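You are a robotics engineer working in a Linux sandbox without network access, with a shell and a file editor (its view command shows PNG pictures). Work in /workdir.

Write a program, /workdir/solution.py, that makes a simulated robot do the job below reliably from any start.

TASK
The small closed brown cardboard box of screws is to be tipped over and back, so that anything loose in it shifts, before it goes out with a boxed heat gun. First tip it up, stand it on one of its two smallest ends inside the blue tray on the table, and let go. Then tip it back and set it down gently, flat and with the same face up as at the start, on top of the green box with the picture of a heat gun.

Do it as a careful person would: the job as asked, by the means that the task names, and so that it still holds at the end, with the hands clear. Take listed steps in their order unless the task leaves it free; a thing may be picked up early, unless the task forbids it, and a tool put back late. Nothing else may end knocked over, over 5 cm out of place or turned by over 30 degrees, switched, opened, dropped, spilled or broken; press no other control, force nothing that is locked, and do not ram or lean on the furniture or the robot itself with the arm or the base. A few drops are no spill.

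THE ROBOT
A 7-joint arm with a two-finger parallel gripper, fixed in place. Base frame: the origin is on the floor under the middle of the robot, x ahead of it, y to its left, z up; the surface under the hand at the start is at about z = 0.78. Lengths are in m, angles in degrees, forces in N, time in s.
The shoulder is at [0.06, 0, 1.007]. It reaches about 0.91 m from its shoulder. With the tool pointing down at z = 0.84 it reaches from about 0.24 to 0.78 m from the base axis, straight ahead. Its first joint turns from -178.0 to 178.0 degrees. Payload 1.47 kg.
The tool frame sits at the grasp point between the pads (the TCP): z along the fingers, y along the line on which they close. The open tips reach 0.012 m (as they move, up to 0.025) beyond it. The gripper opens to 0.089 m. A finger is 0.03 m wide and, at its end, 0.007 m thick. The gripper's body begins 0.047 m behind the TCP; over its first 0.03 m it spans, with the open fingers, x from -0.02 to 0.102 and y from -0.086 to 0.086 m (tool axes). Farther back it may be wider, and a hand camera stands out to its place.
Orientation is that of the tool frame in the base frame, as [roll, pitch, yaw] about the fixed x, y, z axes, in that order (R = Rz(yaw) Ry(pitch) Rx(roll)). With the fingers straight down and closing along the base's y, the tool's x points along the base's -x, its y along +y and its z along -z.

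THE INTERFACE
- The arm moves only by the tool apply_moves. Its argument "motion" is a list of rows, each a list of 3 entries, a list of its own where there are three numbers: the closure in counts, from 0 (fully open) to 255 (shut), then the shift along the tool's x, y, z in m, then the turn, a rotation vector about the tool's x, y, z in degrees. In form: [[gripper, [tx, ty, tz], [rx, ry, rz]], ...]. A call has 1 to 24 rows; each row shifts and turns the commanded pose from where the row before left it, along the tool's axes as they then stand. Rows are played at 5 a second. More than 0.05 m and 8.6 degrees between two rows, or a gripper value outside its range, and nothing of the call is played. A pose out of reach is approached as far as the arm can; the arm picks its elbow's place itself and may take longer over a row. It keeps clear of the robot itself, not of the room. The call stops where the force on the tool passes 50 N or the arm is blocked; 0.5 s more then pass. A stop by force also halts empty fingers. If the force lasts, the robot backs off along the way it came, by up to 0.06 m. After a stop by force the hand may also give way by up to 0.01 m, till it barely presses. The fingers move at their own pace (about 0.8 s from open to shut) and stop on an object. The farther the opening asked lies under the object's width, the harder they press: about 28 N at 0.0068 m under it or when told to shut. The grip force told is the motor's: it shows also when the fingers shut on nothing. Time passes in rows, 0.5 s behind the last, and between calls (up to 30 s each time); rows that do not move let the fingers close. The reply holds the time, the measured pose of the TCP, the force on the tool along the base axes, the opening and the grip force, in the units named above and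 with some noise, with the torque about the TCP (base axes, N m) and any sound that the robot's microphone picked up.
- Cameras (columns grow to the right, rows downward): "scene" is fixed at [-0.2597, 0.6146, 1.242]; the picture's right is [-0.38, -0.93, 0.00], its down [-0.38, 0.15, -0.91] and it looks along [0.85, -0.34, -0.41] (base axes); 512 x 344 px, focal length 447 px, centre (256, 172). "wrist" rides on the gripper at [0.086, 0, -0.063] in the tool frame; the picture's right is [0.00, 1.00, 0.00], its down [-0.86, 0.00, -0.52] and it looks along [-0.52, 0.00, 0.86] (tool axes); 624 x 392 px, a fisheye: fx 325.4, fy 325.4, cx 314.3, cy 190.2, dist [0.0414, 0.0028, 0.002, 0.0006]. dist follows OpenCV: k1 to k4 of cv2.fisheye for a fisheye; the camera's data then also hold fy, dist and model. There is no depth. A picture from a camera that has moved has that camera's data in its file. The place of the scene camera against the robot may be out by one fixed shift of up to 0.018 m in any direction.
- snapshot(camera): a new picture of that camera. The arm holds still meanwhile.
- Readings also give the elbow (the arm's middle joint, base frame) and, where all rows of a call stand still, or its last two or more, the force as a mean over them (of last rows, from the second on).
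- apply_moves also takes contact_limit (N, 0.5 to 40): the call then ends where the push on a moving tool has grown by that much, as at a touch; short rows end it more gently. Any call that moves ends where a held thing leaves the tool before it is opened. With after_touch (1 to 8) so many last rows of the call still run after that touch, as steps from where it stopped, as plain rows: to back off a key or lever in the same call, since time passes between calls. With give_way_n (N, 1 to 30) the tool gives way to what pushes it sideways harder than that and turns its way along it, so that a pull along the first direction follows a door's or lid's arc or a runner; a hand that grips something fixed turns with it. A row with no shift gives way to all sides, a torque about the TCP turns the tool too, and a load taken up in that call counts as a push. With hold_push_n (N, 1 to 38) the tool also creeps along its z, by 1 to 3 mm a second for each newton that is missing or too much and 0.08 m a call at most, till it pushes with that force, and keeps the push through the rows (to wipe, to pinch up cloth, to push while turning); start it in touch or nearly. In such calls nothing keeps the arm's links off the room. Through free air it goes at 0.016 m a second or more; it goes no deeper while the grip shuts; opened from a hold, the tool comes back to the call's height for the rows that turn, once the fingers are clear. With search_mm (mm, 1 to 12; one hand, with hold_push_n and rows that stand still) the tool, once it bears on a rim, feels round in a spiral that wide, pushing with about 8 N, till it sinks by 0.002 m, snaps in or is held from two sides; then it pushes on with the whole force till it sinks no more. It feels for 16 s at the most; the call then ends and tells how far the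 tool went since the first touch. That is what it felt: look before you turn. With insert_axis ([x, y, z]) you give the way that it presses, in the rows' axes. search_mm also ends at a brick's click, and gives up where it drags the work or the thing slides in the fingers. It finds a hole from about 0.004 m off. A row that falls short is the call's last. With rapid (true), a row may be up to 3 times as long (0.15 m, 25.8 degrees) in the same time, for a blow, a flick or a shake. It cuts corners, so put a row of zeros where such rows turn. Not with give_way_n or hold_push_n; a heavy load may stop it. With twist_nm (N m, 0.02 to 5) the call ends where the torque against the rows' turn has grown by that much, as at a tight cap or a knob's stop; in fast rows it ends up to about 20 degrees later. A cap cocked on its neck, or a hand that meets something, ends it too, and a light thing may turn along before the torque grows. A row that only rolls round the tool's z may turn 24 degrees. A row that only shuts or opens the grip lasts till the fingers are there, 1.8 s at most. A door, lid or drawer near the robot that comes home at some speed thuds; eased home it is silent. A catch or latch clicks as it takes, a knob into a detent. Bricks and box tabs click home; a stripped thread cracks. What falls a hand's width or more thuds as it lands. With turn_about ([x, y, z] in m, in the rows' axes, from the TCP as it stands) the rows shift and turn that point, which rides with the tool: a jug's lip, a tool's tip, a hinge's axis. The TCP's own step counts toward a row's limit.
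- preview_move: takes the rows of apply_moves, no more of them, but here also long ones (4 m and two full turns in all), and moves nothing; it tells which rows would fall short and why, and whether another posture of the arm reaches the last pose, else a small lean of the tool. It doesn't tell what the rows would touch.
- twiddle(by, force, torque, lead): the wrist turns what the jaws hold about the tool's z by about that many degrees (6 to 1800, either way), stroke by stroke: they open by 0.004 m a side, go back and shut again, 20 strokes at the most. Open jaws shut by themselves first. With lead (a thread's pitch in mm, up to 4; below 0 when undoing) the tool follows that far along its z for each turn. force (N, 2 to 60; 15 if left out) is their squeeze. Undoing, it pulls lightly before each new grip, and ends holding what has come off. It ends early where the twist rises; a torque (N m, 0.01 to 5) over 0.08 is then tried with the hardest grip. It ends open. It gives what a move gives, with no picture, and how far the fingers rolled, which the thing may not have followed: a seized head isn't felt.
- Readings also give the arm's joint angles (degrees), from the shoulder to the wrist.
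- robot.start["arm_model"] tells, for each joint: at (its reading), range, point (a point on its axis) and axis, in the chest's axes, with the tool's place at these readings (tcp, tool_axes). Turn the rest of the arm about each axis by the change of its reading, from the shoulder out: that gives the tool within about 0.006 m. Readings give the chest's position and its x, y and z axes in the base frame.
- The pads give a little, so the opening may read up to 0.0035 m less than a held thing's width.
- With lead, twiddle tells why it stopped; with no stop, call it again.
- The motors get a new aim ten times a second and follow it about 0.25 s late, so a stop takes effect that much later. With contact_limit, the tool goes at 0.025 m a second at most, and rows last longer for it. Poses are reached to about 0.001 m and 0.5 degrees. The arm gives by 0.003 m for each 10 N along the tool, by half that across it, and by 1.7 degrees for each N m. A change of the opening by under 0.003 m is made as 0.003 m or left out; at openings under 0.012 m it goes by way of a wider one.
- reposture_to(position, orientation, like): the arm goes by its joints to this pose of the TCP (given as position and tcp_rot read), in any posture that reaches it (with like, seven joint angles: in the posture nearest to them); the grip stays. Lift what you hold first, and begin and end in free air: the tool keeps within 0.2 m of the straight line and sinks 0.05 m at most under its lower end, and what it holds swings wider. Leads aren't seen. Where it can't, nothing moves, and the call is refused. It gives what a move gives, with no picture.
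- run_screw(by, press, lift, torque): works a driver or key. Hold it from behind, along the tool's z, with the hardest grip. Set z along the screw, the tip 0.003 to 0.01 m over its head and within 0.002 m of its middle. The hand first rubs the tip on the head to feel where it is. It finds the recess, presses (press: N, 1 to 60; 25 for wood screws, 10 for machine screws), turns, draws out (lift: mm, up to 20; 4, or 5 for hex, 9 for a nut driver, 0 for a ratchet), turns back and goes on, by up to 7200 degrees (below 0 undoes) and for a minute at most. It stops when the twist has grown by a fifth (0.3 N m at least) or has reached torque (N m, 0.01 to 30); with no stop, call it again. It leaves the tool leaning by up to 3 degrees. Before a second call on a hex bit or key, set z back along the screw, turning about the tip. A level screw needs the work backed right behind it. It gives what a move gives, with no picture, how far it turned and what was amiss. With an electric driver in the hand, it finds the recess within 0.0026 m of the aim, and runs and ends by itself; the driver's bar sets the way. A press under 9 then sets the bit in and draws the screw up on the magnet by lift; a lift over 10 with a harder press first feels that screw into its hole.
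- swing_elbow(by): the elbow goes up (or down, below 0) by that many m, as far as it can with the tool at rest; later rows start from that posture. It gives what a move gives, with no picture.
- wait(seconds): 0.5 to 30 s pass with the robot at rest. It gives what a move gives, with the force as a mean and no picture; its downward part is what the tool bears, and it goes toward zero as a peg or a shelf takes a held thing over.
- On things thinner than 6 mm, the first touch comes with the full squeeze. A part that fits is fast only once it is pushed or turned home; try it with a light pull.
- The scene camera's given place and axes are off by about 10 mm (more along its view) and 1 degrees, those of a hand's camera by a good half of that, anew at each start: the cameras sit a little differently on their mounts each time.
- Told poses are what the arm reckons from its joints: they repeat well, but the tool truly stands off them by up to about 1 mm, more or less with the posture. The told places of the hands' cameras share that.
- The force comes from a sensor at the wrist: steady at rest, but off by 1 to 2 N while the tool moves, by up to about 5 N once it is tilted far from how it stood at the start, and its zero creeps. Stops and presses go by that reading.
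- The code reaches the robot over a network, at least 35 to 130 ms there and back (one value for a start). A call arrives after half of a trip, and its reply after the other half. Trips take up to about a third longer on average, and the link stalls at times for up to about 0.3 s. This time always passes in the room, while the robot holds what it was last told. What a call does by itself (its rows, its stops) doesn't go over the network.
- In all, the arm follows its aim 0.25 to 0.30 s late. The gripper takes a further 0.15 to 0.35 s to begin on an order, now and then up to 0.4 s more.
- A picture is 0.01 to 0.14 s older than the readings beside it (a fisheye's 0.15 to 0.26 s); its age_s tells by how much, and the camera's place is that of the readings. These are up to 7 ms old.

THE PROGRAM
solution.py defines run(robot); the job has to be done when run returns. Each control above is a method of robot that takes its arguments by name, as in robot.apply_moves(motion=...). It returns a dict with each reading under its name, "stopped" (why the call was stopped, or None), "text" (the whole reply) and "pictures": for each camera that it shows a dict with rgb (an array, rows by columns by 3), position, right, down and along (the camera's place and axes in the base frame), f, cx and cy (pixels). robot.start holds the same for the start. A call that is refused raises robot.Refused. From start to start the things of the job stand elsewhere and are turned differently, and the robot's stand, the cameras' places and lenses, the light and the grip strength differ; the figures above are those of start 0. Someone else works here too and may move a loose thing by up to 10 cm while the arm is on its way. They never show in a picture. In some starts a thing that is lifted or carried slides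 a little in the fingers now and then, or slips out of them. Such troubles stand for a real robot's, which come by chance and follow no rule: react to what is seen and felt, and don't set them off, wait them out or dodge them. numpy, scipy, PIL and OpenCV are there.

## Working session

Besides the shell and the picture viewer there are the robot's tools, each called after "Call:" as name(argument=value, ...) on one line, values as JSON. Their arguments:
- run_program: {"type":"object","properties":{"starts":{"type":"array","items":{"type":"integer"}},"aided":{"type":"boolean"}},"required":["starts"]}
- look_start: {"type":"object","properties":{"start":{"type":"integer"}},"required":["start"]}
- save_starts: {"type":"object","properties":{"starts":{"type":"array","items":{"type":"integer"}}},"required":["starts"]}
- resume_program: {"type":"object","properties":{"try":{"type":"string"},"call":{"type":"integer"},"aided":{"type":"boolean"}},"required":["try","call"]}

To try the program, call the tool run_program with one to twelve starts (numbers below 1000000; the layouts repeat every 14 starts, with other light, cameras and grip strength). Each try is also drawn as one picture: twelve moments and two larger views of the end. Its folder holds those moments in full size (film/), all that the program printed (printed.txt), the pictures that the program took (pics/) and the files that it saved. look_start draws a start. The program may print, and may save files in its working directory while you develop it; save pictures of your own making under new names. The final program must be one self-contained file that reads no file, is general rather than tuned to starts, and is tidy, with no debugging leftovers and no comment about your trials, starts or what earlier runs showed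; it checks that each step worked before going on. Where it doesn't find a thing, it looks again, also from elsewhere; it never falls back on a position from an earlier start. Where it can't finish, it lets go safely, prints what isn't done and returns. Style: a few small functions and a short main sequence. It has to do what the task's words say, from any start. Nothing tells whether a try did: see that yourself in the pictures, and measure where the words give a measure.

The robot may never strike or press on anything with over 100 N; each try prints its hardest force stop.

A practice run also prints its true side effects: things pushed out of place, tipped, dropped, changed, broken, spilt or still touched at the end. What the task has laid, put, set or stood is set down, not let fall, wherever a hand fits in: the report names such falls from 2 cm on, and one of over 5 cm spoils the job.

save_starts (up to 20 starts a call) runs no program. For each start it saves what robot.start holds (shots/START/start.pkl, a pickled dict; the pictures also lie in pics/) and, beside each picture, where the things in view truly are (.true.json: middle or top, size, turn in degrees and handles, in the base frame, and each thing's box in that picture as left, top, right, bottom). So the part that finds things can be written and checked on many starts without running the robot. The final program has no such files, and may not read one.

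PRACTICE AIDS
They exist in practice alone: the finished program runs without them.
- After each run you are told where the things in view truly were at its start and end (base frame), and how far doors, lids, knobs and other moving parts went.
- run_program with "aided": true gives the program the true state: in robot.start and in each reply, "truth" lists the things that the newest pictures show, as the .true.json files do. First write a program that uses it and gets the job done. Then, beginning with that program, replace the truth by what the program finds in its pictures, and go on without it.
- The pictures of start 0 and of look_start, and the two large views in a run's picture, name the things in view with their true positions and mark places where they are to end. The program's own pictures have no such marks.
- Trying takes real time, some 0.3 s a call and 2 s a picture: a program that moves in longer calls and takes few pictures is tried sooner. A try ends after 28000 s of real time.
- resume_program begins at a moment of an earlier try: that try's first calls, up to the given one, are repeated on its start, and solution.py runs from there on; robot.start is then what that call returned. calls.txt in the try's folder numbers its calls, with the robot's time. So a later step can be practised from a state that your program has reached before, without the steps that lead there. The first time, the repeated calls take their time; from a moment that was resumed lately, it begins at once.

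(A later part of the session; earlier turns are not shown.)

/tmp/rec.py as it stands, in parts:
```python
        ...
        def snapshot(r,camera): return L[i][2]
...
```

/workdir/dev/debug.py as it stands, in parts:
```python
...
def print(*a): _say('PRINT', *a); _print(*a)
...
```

```bash
cd /workdir; cat > solution.py <<'E'
def run(robot):
    r = robot.snapshot(camera="wrist")
    print([{k: t.get(k) for k in ("centre", "yaw", "tilt")} for t in r["truth"] if t["name"] == "small screw box"], "hand", robot.start["position"], robot.start["finger_gap"])
E
```

```text
(no output)
```

Call:
resume_program(try="029_start200", call=81, aided=true)

```text
start 200: the program ran to its end; ended at 161 s after 1 calls; force stops 0; side effects: none; picture: runs/030_start200/film.png
truly, at the start (base frame, m): small screw box middle [0.133, 0.561, 0.797], turned -37.0 degrees; parts tray top [0.327, 0.463, 0.784], turned -129.0 degrees; sample heat gun box middle [0.549, 0.215, 0.82], turned -135.0 degrees; parts tray middle [0.327, 0.463, 0.84], turned -129.0 degrees
truly, at the end (base frame, m): small screw box middle [0.549, 0.219, 0.877], turned -96.0 degrees; sample heat gun box middle [0.549, 0.215, 0.82], turned -135.0 degrees; parts tray middle [0.327, 0.463, 0.84], turned -129.0 degrees; parts tray middle [0.761, 0.003, 0.84], turned -43.0 degrees
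[{'centre': [0.549, 0.219, 0.877], 'yaw': -96.0, 'tilt': 0}] hand [0.521, 0.2222, 1.0238] 0.0888
```

Call:
resume_program(try="029_start203", call=124, aided=true)

```text
start 203: the program ran to its end; ended at 258 s after 1 calls; force stops 0; side effects: none; picture: runs/031_start203/film.png
truly, at the start (base frame, m): small screw box middle [0.088, 0.591, 0.797], turned -135.0 degrees; parts tray top [0.228, 0.414, 0.784], turned -107.0 degrees; sample heat gun box middle [0.491, 0.202, 0.82], turned -135.0 degrees; parts tray middle [0.703, -0.01, 0.84], turned -43.0 degrees
truly, at the end (base frame, m): small screw box middle [0.491, 0.201, 0.877], turned 70.0 degrees; sample heat gun box middle [0.491, 0.202, 0.82], turned -135.0 degrees; parts tray middle [0.228, 0.414, 0.84], turned -107.0 degrees; parts tray middle [0.703, -0.01, 0.84], turned -43.0 degrees
[{'centre': [0.491, 0.201, 0.877], 'yaw': 70.0, 'tilt': 0}] hand [0.4632, 0.2104, 1.0181] 0.0889
```

Call:
resume_program(try="029_start205", call=137, aided=true)

```text
start 205: the program ran to its end; ended at 295 s after 1 calls; force stops 0; side effects: none; picture: runs/032_start205/film.png
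truly, at the start (base frame, m): small screw box middle [0.228, 0.438, 0.797], turned -137.0 degrees; sample heat gun box middle [0.692, 0.072, 0.82], turned -135.0 degrees
truly, at the end (base frame, m): small screw box middle [0.694, 0.076, 0.877], turned 127.0 degrees; parts tray top [0.543, 0.34, 0.784], turned -39.0 degrees; sample heat gun box middle [0.692, 0.072, 0.82], turned -135.0 degrees; parts tray middle [0.904, -0.14, 0.84], turned -43.0 degrees; parts tray middle [0.543, 0.34, 0.84], turned -39.0 degrees
[{'centre': [0.694, 0.076, 0.877], 'yaw': 127.0, 'tilt': 0}] hand [0.6708, 0.0593, 1.0239] 0.0887
```

Call:
resume_program(try="029_start207", call=96, aided=true)

```text
start 207: the program ran to its end; ended at 201 s after 1 calls; force stops 0; side effects: none; picture: runs/033_start207/film.png
truly, at the start (base frame, m): small screw box middle [0.125, 0.695, 0.797], turned -135.0 degrees; parts tray top [0.265, 0.477, 0.784], turned -51.0 degrees; sample heat gun box middle [0.528, 0.306, 0.82], turned -135.0 degrees; parts tray middle [0.265, 0.477, 0.84], turned -51.0 degrees; parts tray middle [0.74, 0.094, 0.84], turned -43.0 degrees
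truly, at the end (base frame, m): small screw box middle [0.53, 0.312, 0.877], turned -56.0 degrees; parts tray top [0.265, 0.477, 0.784], turned -51.0 degrees; sample heat gun box middle [0.528, 0.306, 0.82], turned -135.0 degrees; parts tray middle [0.74, 0.094, 0.84], turned -43.0 degrees; parts tray middle [0.265, 0.477, 0.84], turned -51.0 degrees
[{'centre': [0.53, 0.312, 0.877], 'yaw': -56.0, 'tilt': 0}] hand [0.5287, 0.3111, 1.0215] 0.0888
```

Call:
resume_program(try="029_start209", call=141, aided=true)

```text
start 209: the program ran to its end; ended at 288 s after 1 calls; force stops 0; side effects: none; picture: runs/034_start209/film.png
truly, at the start (base frame, m): small screw box middle [0.196, 0.554, 0.797], turned -66.0 degrees; parts tray top [0.341, 0.371, 0.784], turned -151.0 degrees; sample heat gun box middle [0.568, 0.196, 0.82], turned -135.0 degrees; parts tray middle [0.341, 0.371, 0.84], turned -151.0 degrees
truly, at the end (base frame, m): small screw box middle [0.569, 0.198, 0.877], turned -69.0 degrees; sample heat gun box middle [0.568, 0.196, 0.82], turned -135.0 degrees; parts tray middle [0.341, 0.371, 0.84], turned -151.0 degrees; parts tray middle [0.78, -0.016, 0.84], turned -43.0 degrees
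[{'centre': [0.569, 0.198, 0.877], 'yaw': -69.0, 'tilt': 0}] hand [0.5675, 0.1975, 1.0192] 0.0888
```

Call:
resume_program(try="029_start201", call=86, aided=true)

```text
start 201: the program ran to its end; ended at 188 s after 1 calls; force stops 0; side effects: none; picture: runs/035_start201/film.png
truly, at the start (base frame, m): small screw box middle [0.207, 0.47, 0.797], turned 178.0 degrees; parts tray top [0.395, 0.26, 0.784], turned -97.0 degrees; sample heat gun box middle [0.675, -0.009, 0.82], turned -140.0 degrees; parts tray middle [0.395, 0.26, 0.84], turned -97.0 degrees
truly, at the end (base frame, m): small screw box middle [0.672, -0.008, 0.877], turned -136.0 degrees; sample heat gun box middle [0.675, -0.009, 0.82], turned -140.0 degrees; parts tray middle [0.892, -0.199, 0.84], turned -43.0 degrees; parts tray middle [0.395, 0.26, 0.84], turned -97.0 degrees
[{'centre': [0.672, -0.008, 0.877], 'yaw': -136.0, 'tilt': 0}] hand [0.6508, 0.0115, 1.016] 0.0889
```

```bash
cd /workdir; cp solution.py dev/probe.py; cp dev/final.py solution.py; md5sum solution.py
```

```text
8d104e99ba76cbbec8087568f1ccfdde  solution.py
```

```bash
cd /workdir; cp dev/probe.py solution.py; ls runs/029_start204/pics/*.png | xargs -n1 basename | tr '\n' ' '; echo; grep -n snapshot runs/029_start204/calls.txt | cut -d: -f1 | tr '\n' ' '; head -3 runs/029_start204/calls.txt
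```

```text
000_scene.png 000_wrist.png 005_wrist.png 007_wrist.png 010_wrist.png 013_wrist.png 015_wrist.png 020_wrist.png 025_wrist.png 027_wrist.png 038_wrist.png 040_wrist.png 049_wrist.png 051_wrist.png 059_wrist.png 
4 6 8 10 12 15 19 21 29 31 37 39 45 1 1.6 s apply_moves
2 4.8 s reposture_to
3 6.8 s apply_moves
```

Call:
resume_program(try="029_start202", call=84, aided=true)

```text
start 202: the program ran to its end; ended at 180 s after 1 calls; force stops 0; side effects: none; picture: runs/036_start202/film.png
truly, at the start (base frame, m): small screw box middle [0.126, 0.694, 0.797], turned -135.0 degrees; sample heat gun box middle [0.529, 0.306, 0.82], turned -135.0 degrees; parts tray middle [0.352, 0.547, 0.84], turned -61.0 degrees
truly, at the end (base frame, m): small screw box middle [0.518, 0.317, 0.877], turned 153.0 degrees; parts tray top [0.352, 0.547, 0.784], turned -61.0 degrees; sample heat gun box middle [0.529, 0.306, 0.82], turned -135.0 degrees; parts tray middle [0.352, 0.547, 0.84], turned -61.0 degrees; parts tray middle [0.741, 0.093, 0.84], turned -43.0 degrees
[{'centre': [0.518, 0.317, 0.877], 'yaw': 153.0, 'tilt': 0}] hand [0.5051, 0.291, 1.0165] 0.0888
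```

Call:
resume_program(try="029_start204", call=46, aided=true)

```text
start 204: the program ran to its end; ended at 100 s after 1 calls; force stops 0; side effects: none; picture: runs/037_start204/film.png
truly, at the start (base frame, m): small screw box middle [0.144, 0.499, 0.797], turned -71.0 degrees; parts tray top [0.416, 0.327, 0.784], turned -39.0 degrees; sample heat gun box middle [0.562, 0.067, 0.82], turned -135.0 degrees; parts tray middle [0.416, 0.327, 0.84], turned -39.0 degrees
truly, at the end (base frame, m): small screw box middle [0.557, 0.043, 0.877], turned -112.0 degrees; sample heat gun box middle [0.562, 0.067, 0.82], turned -135.0 degrees; parts tray middle [0.416, 0.327, 0.84], turned -39.0 degrees; parts tray middle [0.774, -0.145, 0.84], turned -43.0 degrees
[{'centre': [0.557, 0.043, 0.877], 'yaw': -112.0, 'tilt': 0}] hand [0.5316, 0.0525, 1.0263] 0.0887
```

Call:
resume_program(try="029_start206", call=51, aided=true)

```text
start 206: the program ran to its end; ended at 103 s after 1 calls; force stops 0; side effects: none; picture: runs/038_start206/film.png
truly, at the start (base frame, m): small screw box middle [0.38, 0.548, 0.797], turned 73.0 degrees; parts tray top [0.433, 0.248, 0.784], turned -136.0 degrees; sample heat gun box middle [0.693, 0.035, 0.82], turned 48.0 degrees; parts tray middle [0.433, 0.248, 0.84], turned -136.0 degrees
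truly, at the end (base frame, m): small screw box middle [0.693, 0.035, 0.877], turned 63.0 degrees; sample heat gun box middle [0.693, 0.035, 0.82], turned 48.0 degrees; parts tray middle [0.433, 0.248, 0.84], turned -136.0 degrees; parts tray middle [0.921, -0.158, 0.84], turned -43.0 degrees
[{'centre': [0.693, 0.035, 0.877], 'yaw': 63.0, 'tilt': 0}] hand [0.6667, 0.0484, 1.0162] 0.0888
```

Call:
resume_program(try="029_start208", call=66, aided=true)

```text
start 208: the program ran to its end; ended at 145 s after 1 calls; force stops 0; side effects: none; picture: runs/039_start208/film.png
truly, at the start (base frame, m): small screw box middle [0.239, 0.615, 0.797], turned 57.0 degrees; parts tray top [0.392, 0.443, 0.784], turned -44.0 degrees; sample heat gun box middle [0.578, 0.177, 0.82], turned 44.0 degrees; parts tray middle [0.392, 0.443, 0.84], turned -44.0 degrees
truly, at the end (base frame, m): small screw box middle [0.553, 0.173, 0.877], turned 79.0 degrees; sample heat gun box middle [0.578, 0.177, 0.82], turned 44.0 degrees; parts tray middle [0.392, 0.443, 0.84], turned -44.0 degrees; parts tray middle [0.816, 0.019, 0.84], turned -43.0 degrees
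truly, parts that move: heat gun switch slides from 0 (shut) to 16 (open) mm: 0 at the start, 0 to 0 on the way, 0 at the end
[{'centre': [0.553, 0.173, 0.877], 'yaw': 79.0, 'tilt': 0}] hand [0.5253, 0.1794, 1.0149] 0.0887
```

Call:
resume_program(try="029_start210", call=49, aided=true)

```text
start 210: the program ran to its end; ended at 102 s after 1 calls; force stops 0; side effects: none; picture: runs/040_start210/film.png
truly, at the start (base frame, m): small screw box middle [0.291, 0.565, 0.797], turned 61.0 degrees; parts tray top [0.455, 0.348, 0.784], turned -152.0 degrees; sample heat gun box middle [0.66, 0.123, 0.82], turned 56.0 degrees; parts tray middle [0.455, 0.348, 0.84], turned -152.0 degrees
truly, at the end (base frame, m): small screw box middle [0.661, 0.125, 0.877], turned -48.0 degrees; sample heat gun box middle [0.66, 0.123, 0.82], turned 56.0 degrees; parts tray middle [0.455, 0.348, 0.84], turned -152.0 degrees; parts tray middle [0.868, -0.104, 0.84], turned -43.0 degrees
[{'centre': [0.661, 0.125, 0.877], 'yaw': -48.0, 'tilt': 0}] hand [0.6399, 0.1055, 1.0167] 0.0887
```

Call:
resume_program(try="029_start211", call=63, aided=true)

```text
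start 211: the program ran to its end; ended at 133 s after 1 calls; force stops 0; side effects: none; picture: runs/041_start211/film.png
truly, at the start (base frame, m): small screw box middle [0.378, 0.542, 0.797], turned 6.0 degrees; sample heat gun box middle [0.75, 0.014, 0.82], turned -135.0 degrees; parts tray middle [0.47, 0.264, 0.84], turned -99.0 degrees
truly, at the end (base frame, m): small screw box middle [0.749, 0.017, 0.877], turned -59.0 degrees; sample heat gun box middle [0.75, 0.014, 0.82], turned -135.0 degrees; parts tray middle [0.962, -0.198, 0.84], turned -43.0 degrees; parts tray middle [0.47, 0.264, 0.84], turned -99.0 degrees
[{'centre': [0.749, 0.017, 0.877], 'yaw': -59.0, 'tilt': 0}] hand [0.7243, 0.0014, 1.0182] 0.0889
```

```bash
cd /workdir; cp dev/final.py solution.py; md5sum solution.py
```

```text
8d104e99ba76cbbec8087568f1ccfdde  solution.py
```

```bash
cd /workdir; md5sum solution.py dev/final.py runs/029_start200/solution.py; cat > dev/stand_sheet.py <<'E'
import glob, sys, cv2, numpy as np
tiles=[]
for s in range(200,212):
    d=f'/workdir/runs/029_start{s}'
    calls=[l.split() for l in open(d+'/calls.txt')]
    snaps=[int(c[0]) for c in calls if c[3]=='snapshot']; waits=[int(c[0]) for c in calls if c[3]=='wait']
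    pics=sorted(glob.glob(d+'/pics/*_wrist.png'))[1:]
    assert len(pics)==len(snaps),(s,len(pics),len(snaps))
    k=snaps.index(waits[-2]+1)
    im=cv2.resize(cv2.imread(pics[k]),(416,261)); im=np.uint8(255*(im/255)**0.7)
    cv2.putText(im,f'{s} call {snaps[k]}',(5,18),0,0.6,(0,255,255),2); tiles.append(im)
cv2.imwrite('/workdir/dev/stand_sheet.png',np.vstack([np.hstack(tiles[i:i+3]) for i in range(0,12,3)]))
E
python3 dev/stand_sheet.py
```

```text
8d104e99ba76cbbec8087568f1ccfdde  solution.py
8d104e99ba76cbbec8087568f1ccfdde  dev/final.py
8d104e99ba76cbbec8087568f1ccfdde  runs/029_start200/solution.py
```

View /workdir/dev/stand_sheet.png

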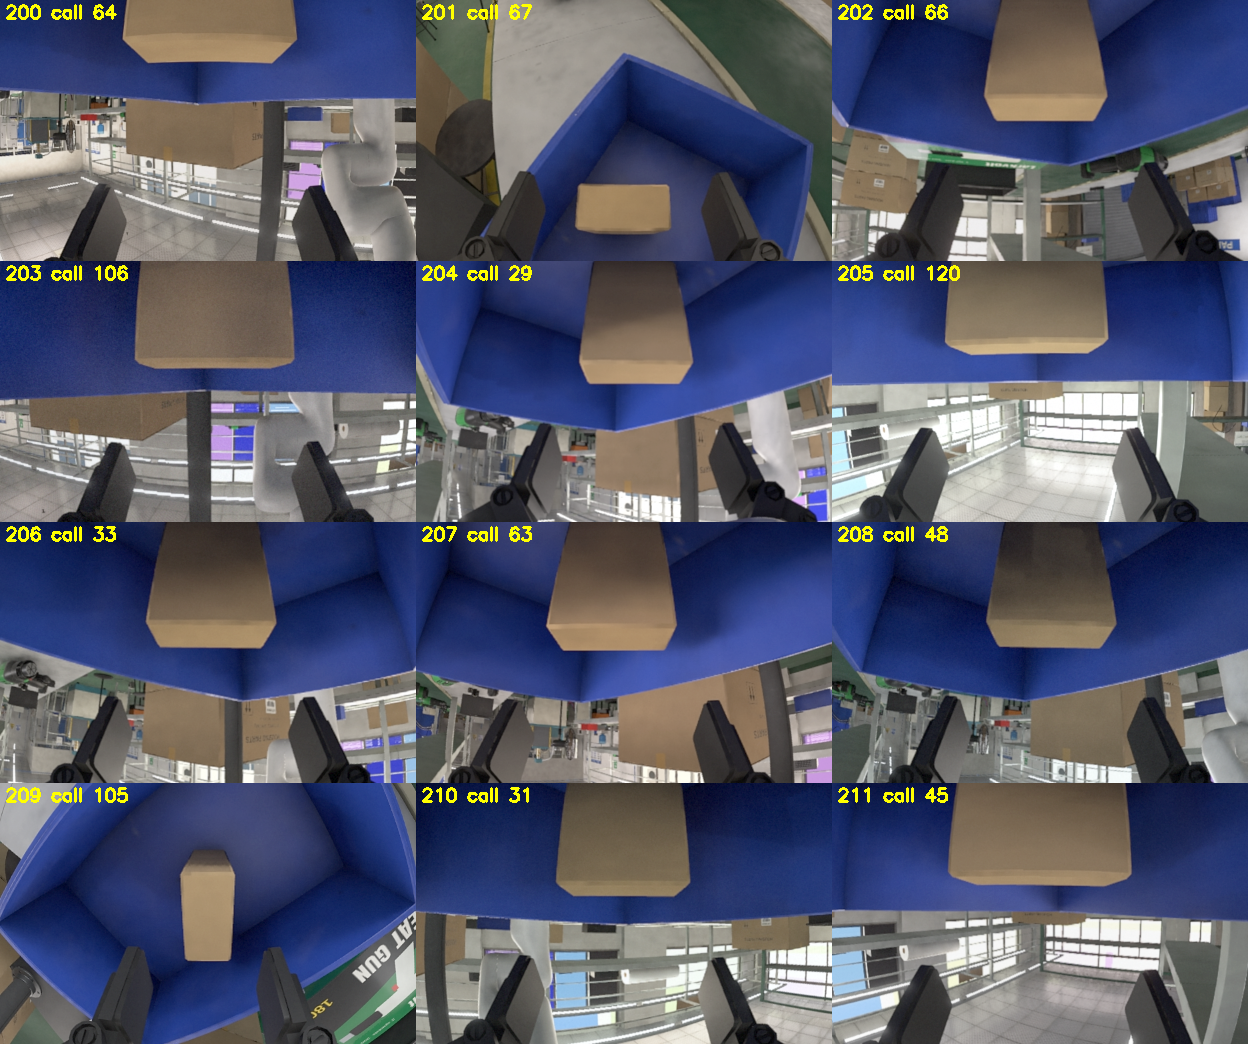

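```bash
cd /workdir; cat > dev/ev_sheet.py <<'E'
import glob, cv2, numpy as np
def shots(s):
    d=f'/workdir/runs/029_start{s}'
    calls=[l.split() for l in open(d+'/calls.txt')]
    snaps=[int(c[0]) for c in calls if c[3]=='snapshot']
    print(s,' '.join(c[0]+c[3][0] for c in calls if c[3]!='apply_moves'))
    return dict(zip(snaps,sorted(glob.glob(d+'/pics/*_wrist.png'))[1:]))
S={s:shots(s) for s in (209,201,207)}
import sys
tiles=[]
for a in sys.argv[1:]:
    s,c=map(int,a.split(':'))
    im=cv2.resize(cv2.imread(S[s][c]),(416,261)); im=np.uint8(255*(im/255)**0.7)
    cv2.putText(im,f'{s} call {c}',(5,18),0,0.6,(0,255,255),2); tiles.append(im)
if tiles:
    tiles+=[tiles[0]*0]*(-len(tiles)%3)
    cv2.imwrite('/workdir/dev/ev_sheet.png',np.vstack([np.hstack(tiles[i:i+3]) for i in range(0,len(tiles),3)]))
E
python3 dev/ev_sheet.py
```

```text
209 2r 4s 6s 8s 10s 13s 15s 17s 20s 28r 30s 32s 34s 36s 39s 43s 45s 52w 53s 55s 64r 66s 68s 70s 72s 77s 82r 84s 86s 88s 91s 96s 98s 104w 105s 108s 118r 120s 122s 124s 126s 131s 133s 139w 140s
201 2r 4s 6s 8s 10s 12s 14s 16s 19s 23r 25s 27s 29s 32s 35s 42r 44s 46s 48s 50s 53s 57s 59s 66w 67s 70s 76s 78s 84w 85s
207 2r 4s 6s 8s 10s 12s 14s 20r 22s 24s 26s 28s 31s 35s 37s 43w 44s 46s 49s 53s 55s 62w 63s 65s 74r 76s 78s 80s 82s 87s 89s 94w 95s
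```

```bash
cd /workdir; python3 dev/ev_sheet.py 209:53 209:55 209:72 201:32 201:35 201:50 207:12 207:14 207:28 >/dev/null; sed -n 33,42p runs/029_start201/calls.txt | tr '\n' ';'; echo; sed -n 13,20p runs/029_start207/calls.txt | tr '\n' ';'
```

```text
33 68.7 s apply_moves;34 72.5 s apply_moves;35 72.6 s snapshot;36 74.0 s apply_moves;37 76.3 s apply_moves;38 79.0 s apply_moves;39 81.0 s apply_moves;40 83.8 s apply_moves;41 85.8 s apply_moves;42 90.4 s reposture_to;
13 28.5 s apply_moves;14 28.5 s snapshot;15 29.9 s apply_moves;16 32.7 s apply_moves;17 34.7 s apply_moves;18 37.0 s apply_moves;19 40.4 s apply_moves;20 41.7 s reposture_to;
```

View /workdir/dev/ev_sheet.png

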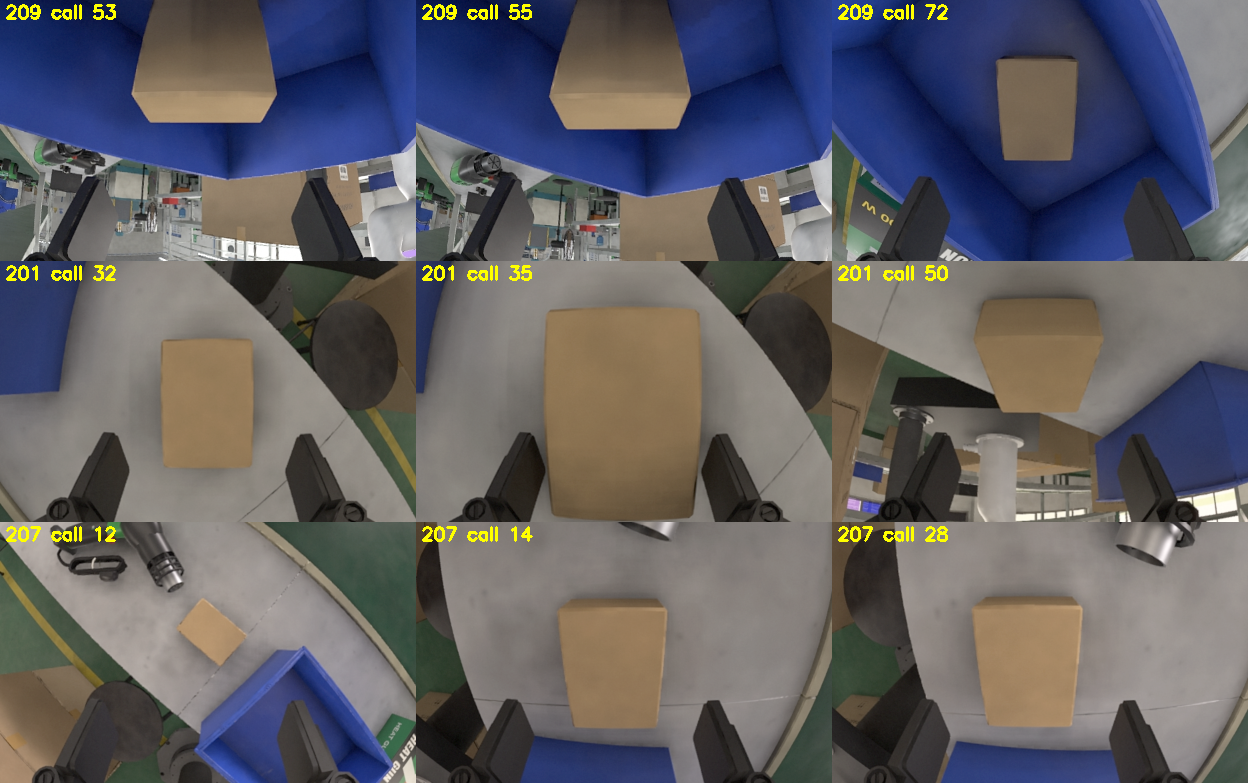

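```bash
cd /workdir && md5sum solution.py dev/final.py && python3 -m py_compile solution.py && wc -l solution.py && grep -nE "open\(|pickle|truth|imwrite|np\.save|np\.load" solution.py; echo ---; grep -nE "#" solution.py | head -80; echo ---; tail -70 solution.py
```

```text
8d104e99ba76cbbec8087568f1ccfdde  solution.py
8d104e99ba76cbbec8087568f1ccfdde  dev/final.py
1120 solution.py
---
22:SIZE = np.array([0.07, 0.10, 0.035])  # the screw box; its z is the face that starts on top
24:SQUEEZE = 0.0055  # the opening asked lies this far under the width: more would dent the cardboard
29:# A shape is a list of blocks (middle, size); `leeway` is that of x, y, yaw and z in a fit.
38:# The heat gun box's lid in mm: surroundings, green field, lettering, the gun and its handle.
44:LID_STEP, PIXEL = 0.005, 1 / 325  # metres, radians
45:HINTED, SURE = 0.36, 0.55  # how well a fit must agree with the picture
52:# ---------------------------------------------------------------- geometry
130:# ---------------------------------------------------------------- seeing
151:        self.clear = np.zeros(self.rgb.shape[:2], bool)  # the pixels that the hand leaves free
153:        self.on_tray = np.zeros_like(self.clear)  # where the tray is the background
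167:        if colour == "brown":  # the tray's shade takes the colour out of cardboard
333:# ---------------------------------------------------------------- moving
342:        self.w = self.behind = np.zeros(5)  # the hand's pose, and that shortly before a stop
409:                     and q[3] > 38 and q[5] > 8)  # neither elbow nor wrist is stretched straight
415:# ---------------------------------------------------------------- planning
664:# `front` (to the heading), `spot` (the TCP) and `up` (at the goal) are in the box's frame.
666:# `ups` are the box's axes that may point up there; `then` is where it is to go afterwards.
686:# ---------------------------------------------------------------- the workplace
694:        self.mishaps = []  # hand poses at which the arm was stopped or found no way on
696:        self.grasp = self.hold = None  # while the box is held: how, and its pose in the tool's frame
697:        self.fell = self.tumbled = False  # whether the box has just fallen, and whether it ever has
698:        self.doubted = False  # whether a goal has already been looked for anew
705:        if self.bench:  # shelves and posts rise beyond the bench's far edge
920:        if np.prod((np.array([eye, box]) - middle)[:, np.argmin(size)]) < 0:  # a wall between them
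953:# ---------------------------------------------------------------- handling
972:    if place_at(cell, w[:3]) is not IN_TRAY:  # deep in the tray it is too dark for a last look
---
        ups = upward(tool(carried(arm.w, grasp)) @ cell.hold), upward(cell.box), grasp.up
        places = place_at(cell, arm.w[:3]), ON_BENCH
        for up, place in product(dict.fromkeys(map(tuple, ups)), places):
            if cell.holds_box():
                cell.grasp = grasp._replace(goal=place._replace(then=None), up=np.array(up))
                with suppress(Trouble):
                    set_down(cell)
    if cell.holds_box():
        arm.follow(between([arm.w, raised(arm.w, TABLE - arm.w[2])], 0.003), contact_limit=3)
    release(cell)


def advance(cell, goal):
    """One step towards the goal; tells whether the box was set down there."""
    places = next_places(cell, goal)
    for place in places:
        plan = plan_transfer(cell, place)
        if plan:
            pick(cell, *plan)
            set_down(cell)
            settle(cell, place)
            return place is goal
    plan = plan_drag(cell, places[1])
    if not plan:
        raise Trouble("there is no free way to take the screw box")
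    drag(cell, *plan)
    return False


def recover(cell):
    """After a step that failed, free the hand and find everything anew."""
    if cell.holds_box() or not cell.grasp:
        cell.mishaps.append(cell.arm.w)
    let_go(cell)
    cell.stand_by(azimuth(cell.tray[:3, 3]))
    find_tray(cell)
    find_carton(cell)
    find_box(cell)


def bring(cell, goal):
    """Work until the box has been set down at the goal and is seen to rest there as asked."""
    for _ in range(25):
        try:
            if (advance(cell, goal) and place_at(cell, cell.box[:3, 3]) is goal
                    and tuple(upward(cell.box)) in goal.ups):
                return
        except Trouble as trouble:
            print(f"Looking again: {trouble}.")
            recover(cell)
    raise Trouble("too many tries went wrong")


def run(robot):
    cell = Cell(robot)
    left = ["standing the screw box in the tray", "laying it on the heat gun box"]
    try:
        survey_tray(cell)
        find_carton(cell)
        find_box(cell)
        bring(cell, IN_TRAY)
        left.pop(0)
        bring(cell, ON_CARTON)
        cell.rise(cell.arm.w[2] + 0.06)
        print("Done: the screw box stood on end in the tray and now lies on the heat gun box.")
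        if cell.tumbled:
            print("It fell on the way, so which face is up was judged from how it rolled.")
    except (Trouble, robot.Refused) as trouble:
        let_go(cell)
        print(f"Not done: {' and '.join(left)}; {trouble}.")
```

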